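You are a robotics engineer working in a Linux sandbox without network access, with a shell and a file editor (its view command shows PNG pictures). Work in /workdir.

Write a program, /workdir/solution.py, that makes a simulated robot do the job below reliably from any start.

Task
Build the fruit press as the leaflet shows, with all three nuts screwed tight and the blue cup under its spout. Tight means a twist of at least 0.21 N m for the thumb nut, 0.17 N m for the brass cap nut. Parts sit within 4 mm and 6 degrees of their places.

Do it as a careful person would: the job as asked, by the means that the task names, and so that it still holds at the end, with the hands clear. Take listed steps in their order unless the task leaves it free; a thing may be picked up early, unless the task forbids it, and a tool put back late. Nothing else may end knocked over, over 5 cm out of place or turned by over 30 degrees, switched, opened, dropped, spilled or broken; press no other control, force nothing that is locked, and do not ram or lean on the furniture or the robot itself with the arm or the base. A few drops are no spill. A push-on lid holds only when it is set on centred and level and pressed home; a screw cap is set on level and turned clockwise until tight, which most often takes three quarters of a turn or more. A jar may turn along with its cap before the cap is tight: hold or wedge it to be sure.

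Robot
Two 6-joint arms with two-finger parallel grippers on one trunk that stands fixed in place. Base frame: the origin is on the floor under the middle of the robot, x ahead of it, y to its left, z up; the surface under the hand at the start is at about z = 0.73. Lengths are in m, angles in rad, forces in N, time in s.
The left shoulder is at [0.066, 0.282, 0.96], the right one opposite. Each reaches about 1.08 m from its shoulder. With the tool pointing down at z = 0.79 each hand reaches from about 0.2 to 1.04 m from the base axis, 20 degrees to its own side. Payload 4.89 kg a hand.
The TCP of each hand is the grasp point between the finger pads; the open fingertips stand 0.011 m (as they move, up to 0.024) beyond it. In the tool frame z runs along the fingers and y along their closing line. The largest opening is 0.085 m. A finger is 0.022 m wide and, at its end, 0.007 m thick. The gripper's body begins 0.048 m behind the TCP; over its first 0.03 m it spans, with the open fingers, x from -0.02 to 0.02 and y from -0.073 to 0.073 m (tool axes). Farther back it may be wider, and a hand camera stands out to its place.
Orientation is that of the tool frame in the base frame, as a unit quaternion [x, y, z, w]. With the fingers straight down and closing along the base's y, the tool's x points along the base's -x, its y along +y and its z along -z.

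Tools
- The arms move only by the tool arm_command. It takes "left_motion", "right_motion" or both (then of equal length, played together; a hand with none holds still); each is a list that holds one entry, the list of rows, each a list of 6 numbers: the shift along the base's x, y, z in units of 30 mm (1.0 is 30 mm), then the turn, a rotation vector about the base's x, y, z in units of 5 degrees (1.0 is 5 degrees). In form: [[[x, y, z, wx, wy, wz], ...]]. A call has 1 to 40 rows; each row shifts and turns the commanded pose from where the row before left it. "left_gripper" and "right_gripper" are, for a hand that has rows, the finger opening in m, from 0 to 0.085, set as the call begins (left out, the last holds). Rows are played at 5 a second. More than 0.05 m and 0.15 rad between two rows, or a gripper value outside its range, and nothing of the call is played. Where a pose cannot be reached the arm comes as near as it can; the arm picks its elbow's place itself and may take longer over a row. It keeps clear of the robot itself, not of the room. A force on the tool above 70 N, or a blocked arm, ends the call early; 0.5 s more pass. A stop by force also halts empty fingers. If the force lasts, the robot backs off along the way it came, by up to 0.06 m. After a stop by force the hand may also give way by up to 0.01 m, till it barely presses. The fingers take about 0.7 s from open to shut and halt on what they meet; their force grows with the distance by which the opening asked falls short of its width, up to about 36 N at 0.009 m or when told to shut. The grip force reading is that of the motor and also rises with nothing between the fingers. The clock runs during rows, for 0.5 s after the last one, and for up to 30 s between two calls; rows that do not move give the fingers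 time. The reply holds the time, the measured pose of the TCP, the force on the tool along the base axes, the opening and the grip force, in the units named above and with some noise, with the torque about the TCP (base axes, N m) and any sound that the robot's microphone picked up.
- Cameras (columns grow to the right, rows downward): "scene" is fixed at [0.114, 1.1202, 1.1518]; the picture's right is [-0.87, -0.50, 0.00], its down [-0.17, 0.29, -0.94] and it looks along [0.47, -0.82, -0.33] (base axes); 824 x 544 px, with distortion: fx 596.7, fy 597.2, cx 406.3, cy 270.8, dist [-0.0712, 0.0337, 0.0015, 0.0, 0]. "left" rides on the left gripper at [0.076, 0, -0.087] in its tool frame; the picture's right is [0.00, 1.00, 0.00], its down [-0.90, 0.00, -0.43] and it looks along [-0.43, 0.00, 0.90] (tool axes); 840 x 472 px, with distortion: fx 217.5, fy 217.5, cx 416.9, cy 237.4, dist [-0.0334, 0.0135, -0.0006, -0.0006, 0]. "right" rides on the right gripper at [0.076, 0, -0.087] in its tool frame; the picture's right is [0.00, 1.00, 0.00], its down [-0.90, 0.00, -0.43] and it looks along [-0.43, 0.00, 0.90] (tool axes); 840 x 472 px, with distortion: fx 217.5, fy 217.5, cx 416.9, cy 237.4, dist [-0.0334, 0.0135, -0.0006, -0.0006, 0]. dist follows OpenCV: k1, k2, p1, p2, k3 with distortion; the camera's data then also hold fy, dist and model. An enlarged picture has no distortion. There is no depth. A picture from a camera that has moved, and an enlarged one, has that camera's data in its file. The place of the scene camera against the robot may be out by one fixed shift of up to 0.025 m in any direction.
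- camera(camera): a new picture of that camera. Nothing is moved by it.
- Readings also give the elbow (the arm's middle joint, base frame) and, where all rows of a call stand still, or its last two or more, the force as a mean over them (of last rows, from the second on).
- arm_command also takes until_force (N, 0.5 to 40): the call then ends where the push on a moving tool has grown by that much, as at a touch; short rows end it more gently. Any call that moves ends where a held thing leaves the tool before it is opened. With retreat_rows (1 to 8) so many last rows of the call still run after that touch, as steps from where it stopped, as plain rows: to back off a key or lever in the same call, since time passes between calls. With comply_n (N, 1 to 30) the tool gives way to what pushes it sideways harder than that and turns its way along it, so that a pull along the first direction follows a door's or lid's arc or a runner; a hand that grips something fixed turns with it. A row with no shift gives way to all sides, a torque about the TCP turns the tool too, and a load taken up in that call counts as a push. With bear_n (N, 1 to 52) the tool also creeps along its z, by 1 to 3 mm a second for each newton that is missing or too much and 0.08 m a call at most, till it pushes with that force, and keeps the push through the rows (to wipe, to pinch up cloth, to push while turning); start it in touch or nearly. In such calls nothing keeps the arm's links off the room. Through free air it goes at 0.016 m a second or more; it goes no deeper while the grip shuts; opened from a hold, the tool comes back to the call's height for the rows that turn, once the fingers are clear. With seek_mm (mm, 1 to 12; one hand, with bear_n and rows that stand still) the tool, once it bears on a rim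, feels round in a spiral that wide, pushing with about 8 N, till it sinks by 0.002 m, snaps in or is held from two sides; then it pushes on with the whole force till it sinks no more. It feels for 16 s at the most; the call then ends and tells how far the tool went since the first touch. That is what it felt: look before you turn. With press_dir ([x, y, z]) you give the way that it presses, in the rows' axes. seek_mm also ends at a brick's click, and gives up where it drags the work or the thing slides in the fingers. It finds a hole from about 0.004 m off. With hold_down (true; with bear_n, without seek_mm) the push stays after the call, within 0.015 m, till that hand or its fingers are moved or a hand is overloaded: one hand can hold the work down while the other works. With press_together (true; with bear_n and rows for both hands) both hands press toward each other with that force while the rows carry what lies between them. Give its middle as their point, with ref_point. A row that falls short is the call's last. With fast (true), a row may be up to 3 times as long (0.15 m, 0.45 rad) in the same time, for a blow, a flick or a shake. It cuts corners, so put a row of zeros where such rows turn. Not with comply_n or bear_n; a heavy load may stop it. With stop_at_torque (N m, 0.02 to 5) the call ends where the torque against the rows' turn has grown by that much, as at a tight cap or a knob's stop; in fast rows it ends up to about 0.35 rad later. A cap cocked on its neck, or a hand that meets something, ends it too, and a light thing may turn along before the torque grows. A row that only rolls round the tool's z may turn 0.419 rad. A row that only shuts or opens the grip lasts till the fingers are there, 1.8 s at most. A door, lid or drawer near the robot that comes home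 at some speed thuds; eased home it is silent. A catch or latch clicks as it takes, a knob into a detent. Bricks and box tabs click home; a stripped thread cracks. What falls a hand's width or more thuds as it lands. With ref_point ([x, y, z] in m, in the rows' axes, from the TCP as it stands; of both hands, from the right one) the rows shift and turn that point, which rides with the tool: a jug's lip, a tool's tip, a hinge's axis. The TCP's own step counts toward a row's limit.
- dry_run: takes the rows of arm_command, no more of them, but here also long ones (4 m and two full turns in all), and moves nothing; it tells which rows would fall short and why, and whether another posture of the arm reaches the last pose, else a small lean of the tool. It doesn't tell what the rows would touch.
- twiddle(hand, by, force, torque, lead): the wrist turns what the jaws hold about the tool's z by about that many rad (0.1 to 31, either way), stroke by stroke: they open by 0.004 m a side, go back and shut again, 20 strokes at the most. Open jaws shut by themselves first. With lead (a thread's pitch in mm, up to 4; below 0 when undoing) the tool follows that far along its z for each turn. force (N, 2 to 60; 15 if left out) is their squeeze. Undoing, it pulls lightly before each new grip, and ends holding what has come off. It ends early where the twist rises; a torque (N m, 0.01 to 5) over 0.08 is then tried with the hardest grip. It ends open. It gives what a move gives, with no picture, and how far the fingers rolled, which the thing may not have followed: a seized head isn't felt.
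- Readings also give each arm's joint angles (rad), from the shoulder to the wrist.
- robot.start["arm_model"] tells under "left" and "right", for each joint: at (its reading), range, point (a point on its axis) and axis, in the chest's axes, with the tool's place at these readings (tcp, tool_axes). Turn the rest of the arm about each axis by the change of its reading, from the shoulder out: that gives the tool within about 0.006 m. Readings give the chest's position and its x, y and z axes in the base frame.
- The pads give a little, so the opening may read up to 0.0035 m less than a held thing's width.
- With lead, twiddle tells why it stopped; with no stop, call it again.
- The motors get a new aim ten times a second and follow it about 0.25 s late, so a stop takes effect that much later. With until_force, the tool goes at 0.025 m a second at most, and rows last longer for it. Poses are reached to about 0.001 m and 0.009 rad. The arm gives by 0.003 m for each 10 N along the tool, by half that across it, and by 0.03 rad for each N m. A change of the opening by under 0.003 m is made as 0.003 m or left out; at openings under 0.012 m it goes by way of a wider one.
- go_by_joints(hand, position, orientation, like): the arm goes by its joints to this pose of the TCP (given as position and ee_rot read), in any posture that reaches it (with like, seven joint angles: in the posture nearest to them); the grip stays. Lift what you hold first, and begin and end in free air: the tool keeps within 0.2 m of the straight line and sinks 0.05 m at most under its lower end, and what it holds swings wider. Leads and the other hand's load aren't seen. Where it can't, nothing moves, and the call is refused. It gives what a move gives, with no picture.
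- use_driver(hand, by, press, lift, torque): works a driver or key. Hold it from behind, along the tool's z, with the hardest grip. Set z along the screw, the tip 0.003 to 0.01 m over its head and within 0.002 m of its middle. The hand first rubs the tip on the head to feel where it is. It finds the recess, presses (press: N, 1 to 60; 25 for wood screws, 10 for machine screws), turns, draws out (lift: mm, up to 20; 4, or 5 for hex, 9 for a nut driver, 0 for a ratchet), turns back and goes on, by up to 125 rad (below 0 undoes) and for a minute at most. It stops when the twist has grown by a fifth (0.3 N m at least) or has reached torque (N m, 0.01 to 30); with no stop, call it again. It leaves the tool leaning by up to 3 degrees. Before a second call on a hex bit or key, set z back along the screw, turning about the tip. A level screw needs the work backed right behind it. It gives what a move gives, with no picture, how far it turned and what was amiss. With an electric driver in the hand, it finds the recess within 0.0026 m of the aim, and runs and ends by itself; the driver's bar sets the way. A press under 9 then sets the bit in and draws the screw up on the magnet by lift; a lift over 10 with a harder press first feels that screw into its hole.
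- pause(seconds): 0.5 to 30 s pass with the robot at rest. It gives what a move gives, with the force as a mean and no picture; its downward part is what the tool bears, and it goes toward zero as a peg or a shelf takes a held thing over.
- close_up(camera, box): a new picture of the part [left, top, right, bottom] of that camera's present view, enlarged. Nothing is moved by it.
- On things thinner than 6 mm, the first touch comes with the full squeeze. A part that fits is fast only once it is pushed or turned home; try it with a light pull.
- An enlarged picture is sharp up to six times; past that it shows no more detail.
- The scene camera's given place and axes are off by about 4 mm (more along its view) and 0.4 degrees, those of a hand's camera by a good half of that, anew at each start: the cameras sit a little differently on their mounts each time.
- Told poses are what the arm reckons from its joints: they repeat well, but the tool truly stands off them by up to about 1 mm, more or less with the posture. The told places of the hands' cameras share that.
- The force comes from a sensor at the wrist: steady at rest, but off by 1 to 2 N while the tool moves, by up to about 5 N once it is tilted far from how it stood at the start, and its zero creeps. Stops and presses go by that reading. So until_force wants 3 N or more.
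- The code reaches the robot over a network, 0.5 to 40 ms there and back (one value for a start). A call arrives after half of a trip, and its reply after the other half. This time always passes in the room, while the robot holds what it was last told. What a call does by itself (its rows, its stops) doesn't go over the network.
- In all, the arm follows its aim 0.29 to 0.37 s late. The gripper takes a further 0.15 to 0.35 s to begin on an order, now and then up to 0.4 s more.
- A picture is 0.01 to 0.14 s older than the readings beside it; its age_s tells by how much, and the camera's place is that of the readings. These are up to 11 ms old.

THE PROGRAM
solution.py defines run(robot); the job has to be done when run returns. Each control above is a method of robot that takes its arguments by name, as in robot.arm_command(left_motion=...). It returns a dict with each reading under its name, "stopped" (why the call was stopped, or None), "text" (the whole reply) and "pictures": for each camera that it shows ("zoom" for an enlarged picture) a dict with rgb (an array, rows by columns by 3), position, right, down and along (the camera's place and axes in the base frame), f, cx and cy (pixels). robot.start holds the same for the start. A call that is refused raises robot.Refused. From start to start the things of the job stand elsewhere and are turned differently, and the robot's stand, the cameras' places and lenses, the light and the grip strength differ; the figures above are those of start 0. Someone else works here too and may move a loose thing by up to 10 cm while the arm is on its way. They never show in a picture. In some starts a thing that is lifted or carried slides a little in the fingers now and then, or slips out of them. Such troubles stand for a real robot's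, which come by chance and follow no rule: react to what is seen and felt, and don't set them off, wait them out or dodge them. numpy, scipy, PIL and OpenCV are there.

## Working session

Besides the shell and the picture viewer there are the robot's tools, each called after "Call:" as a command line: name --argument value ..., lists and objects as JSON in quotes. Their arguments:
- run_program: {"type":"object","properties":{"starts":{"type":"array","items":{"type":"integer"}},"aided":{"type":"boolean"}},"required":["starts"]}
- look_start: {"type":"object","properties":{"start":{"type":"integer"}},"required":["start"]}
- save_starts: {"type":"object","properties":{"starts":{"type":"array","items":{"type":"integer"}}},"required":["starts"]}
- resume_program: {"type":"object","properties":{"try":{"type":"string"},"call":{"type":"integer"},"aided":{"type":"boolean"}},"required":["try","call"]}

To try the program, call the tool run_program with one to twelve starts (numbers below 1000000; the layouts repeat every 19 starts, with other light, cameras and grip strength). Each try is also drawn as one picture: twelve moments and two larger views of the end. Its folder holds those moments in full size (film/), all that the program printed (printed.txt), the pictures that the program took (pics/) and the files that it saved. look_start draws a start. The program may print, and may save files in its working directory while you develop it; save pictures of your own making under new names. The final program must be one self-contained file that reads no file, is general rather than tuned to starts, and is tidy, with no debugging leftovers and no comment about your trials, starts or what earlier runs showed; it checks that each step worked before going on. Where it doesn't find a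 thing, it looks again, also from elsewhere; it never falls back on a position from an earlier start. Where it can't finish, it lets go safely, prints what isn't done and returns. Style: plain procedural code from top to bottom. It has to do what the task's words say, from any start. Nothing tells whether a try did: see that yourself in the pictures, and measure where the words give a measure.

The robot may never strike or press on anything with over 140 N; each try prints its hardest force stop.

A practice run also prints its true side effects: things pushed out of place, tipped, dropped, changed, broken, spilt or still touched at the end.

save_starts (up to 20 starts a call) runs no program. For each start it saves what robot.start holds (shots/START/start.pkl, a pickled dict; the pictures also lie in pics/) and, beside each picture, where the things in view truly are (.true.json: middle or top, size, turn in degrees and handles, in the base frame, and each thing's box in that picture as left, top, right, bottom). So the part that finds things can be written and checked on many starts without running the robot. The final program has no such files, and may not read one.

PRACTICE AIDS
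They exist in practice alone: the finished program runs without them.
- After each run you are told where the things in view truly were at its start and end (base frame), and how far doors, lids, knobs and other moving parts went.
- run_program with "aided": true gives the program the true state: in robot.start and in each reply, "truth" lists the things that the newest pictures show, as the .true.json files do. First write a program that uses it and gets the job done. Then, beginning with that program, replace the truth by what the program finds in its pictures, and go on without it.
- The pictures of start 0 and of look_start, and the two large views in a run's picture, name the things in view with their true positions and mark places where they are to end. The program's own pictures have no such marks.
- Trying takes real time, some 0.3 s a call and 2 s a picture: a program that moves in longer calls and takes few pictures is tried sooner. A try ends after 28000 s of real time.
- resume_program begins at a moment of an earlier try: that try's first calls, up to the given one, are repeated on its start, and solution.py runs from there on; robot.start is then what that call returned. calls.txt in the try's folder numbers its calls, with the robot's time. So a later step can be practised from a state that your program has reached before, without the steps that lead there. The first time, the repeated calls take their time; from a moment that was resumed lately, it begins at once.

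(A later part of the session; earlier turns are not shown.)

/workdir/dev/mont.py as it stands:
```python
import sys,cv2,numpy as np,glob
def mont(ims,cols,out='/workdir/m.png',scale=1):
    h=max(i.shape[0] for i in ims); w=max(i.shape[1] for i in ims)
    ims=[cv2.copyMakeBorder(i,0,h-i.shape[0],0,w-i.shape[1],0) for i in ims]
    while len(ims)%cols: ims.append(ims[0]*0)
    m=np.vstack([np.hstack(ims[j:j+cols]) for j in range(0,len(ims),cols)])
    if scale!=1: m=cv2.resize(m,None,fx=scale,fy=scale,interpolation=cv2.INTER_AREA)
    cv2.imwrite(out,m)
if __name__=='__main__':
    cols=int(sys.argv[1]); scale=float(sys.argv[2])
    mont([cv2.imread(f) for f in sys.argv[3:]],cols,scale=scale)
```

View /workdir/ends_082.png

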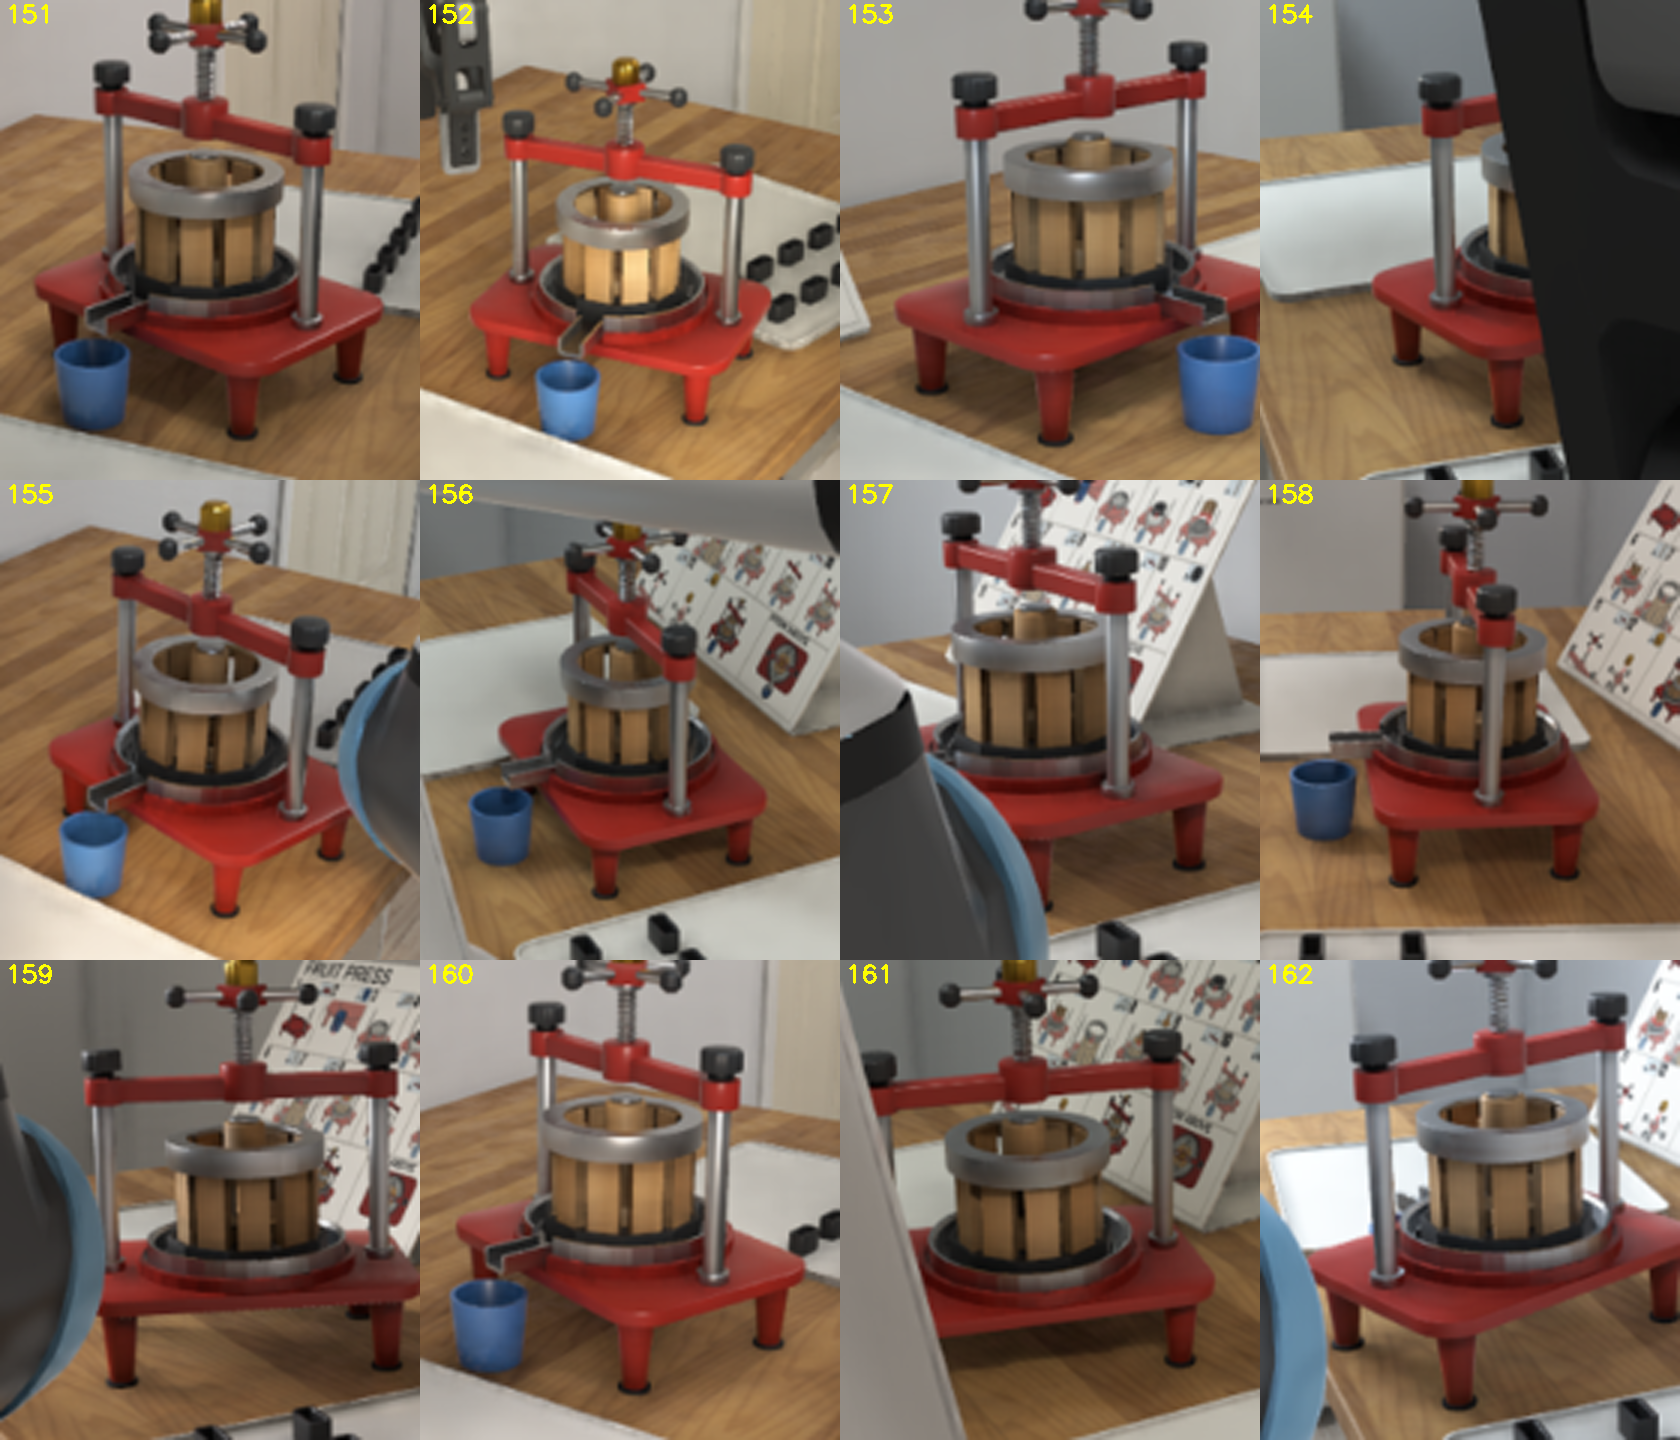

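```bash
cd /workdir && grep -n "^THREADS" solution.py; python -m py_compile solution.py && echo ok
```

```text
1237:THREADS = {"thumb nut": (1.25, 0.30), "cap nut": (1.0, 0.25)}  # pitch (mm) and tightening torque (N m)
ok
```

```bash
cd /workdir && grep twiddle runs/082_start154/calls.txt; ls runs/082_start154/pics/*.png | sort -V | tail -30 | xargs -n1 basename | tr '\n' ' '; python dev/mont.py 4 0.5 $(ls runs/082_start154/pics/*.png | sort -V | tail -24)
```

```text
431 768.5 s twiddle
432 833.1 s twiddle
433 868.2 s twiddle
454 961.0 s twiddle
455 1027.4 s twiddle
456 1066.3 s twiddle
518 1229.9 s twiddle
519 1293.6 s twiddle
520 1328.5 s twiddle
468_zoom.png 469_zoom.png 470_zoom.png 481_zoom.png 483_zoom.png 486_zoom.png 488_zoom.png 494_zoom.png 495_zoom.png 496_zoom.png 507_zoom.png 509_zoom.png 515_zoom.png 517_zoom.png 524_zoom.png 532_zoom.png 534_zoom.png 540_zoom.png 541_zoom.png 542_zoom.png 548_zoom.png 551_zoom.png 554_zoom.png 556_zoom.png 562_zoom.png 563_zoom.png 564_zoom.png 575_zoom.png 577_zoom.png 580_zoom.png 
```

View /workdir/m.png

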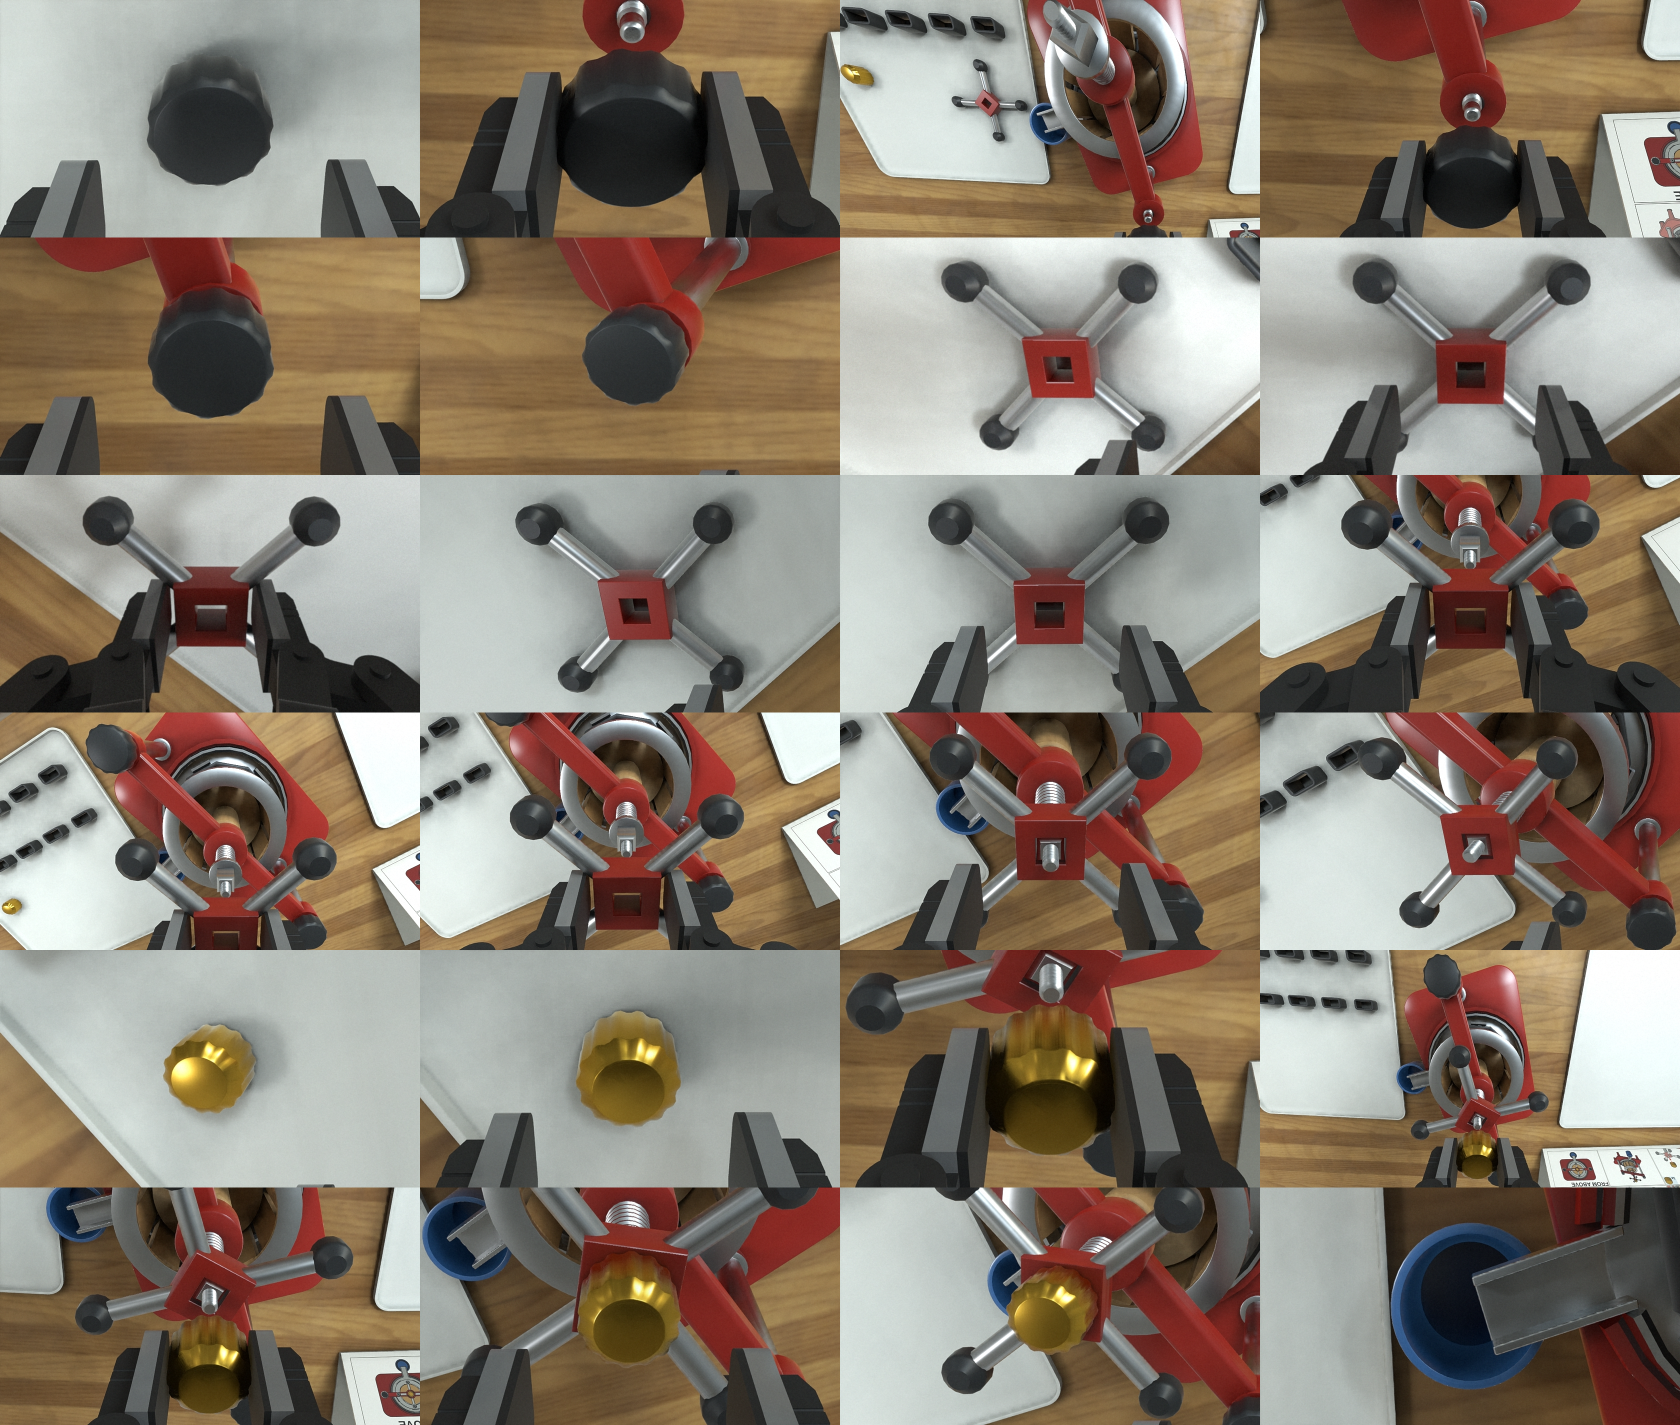

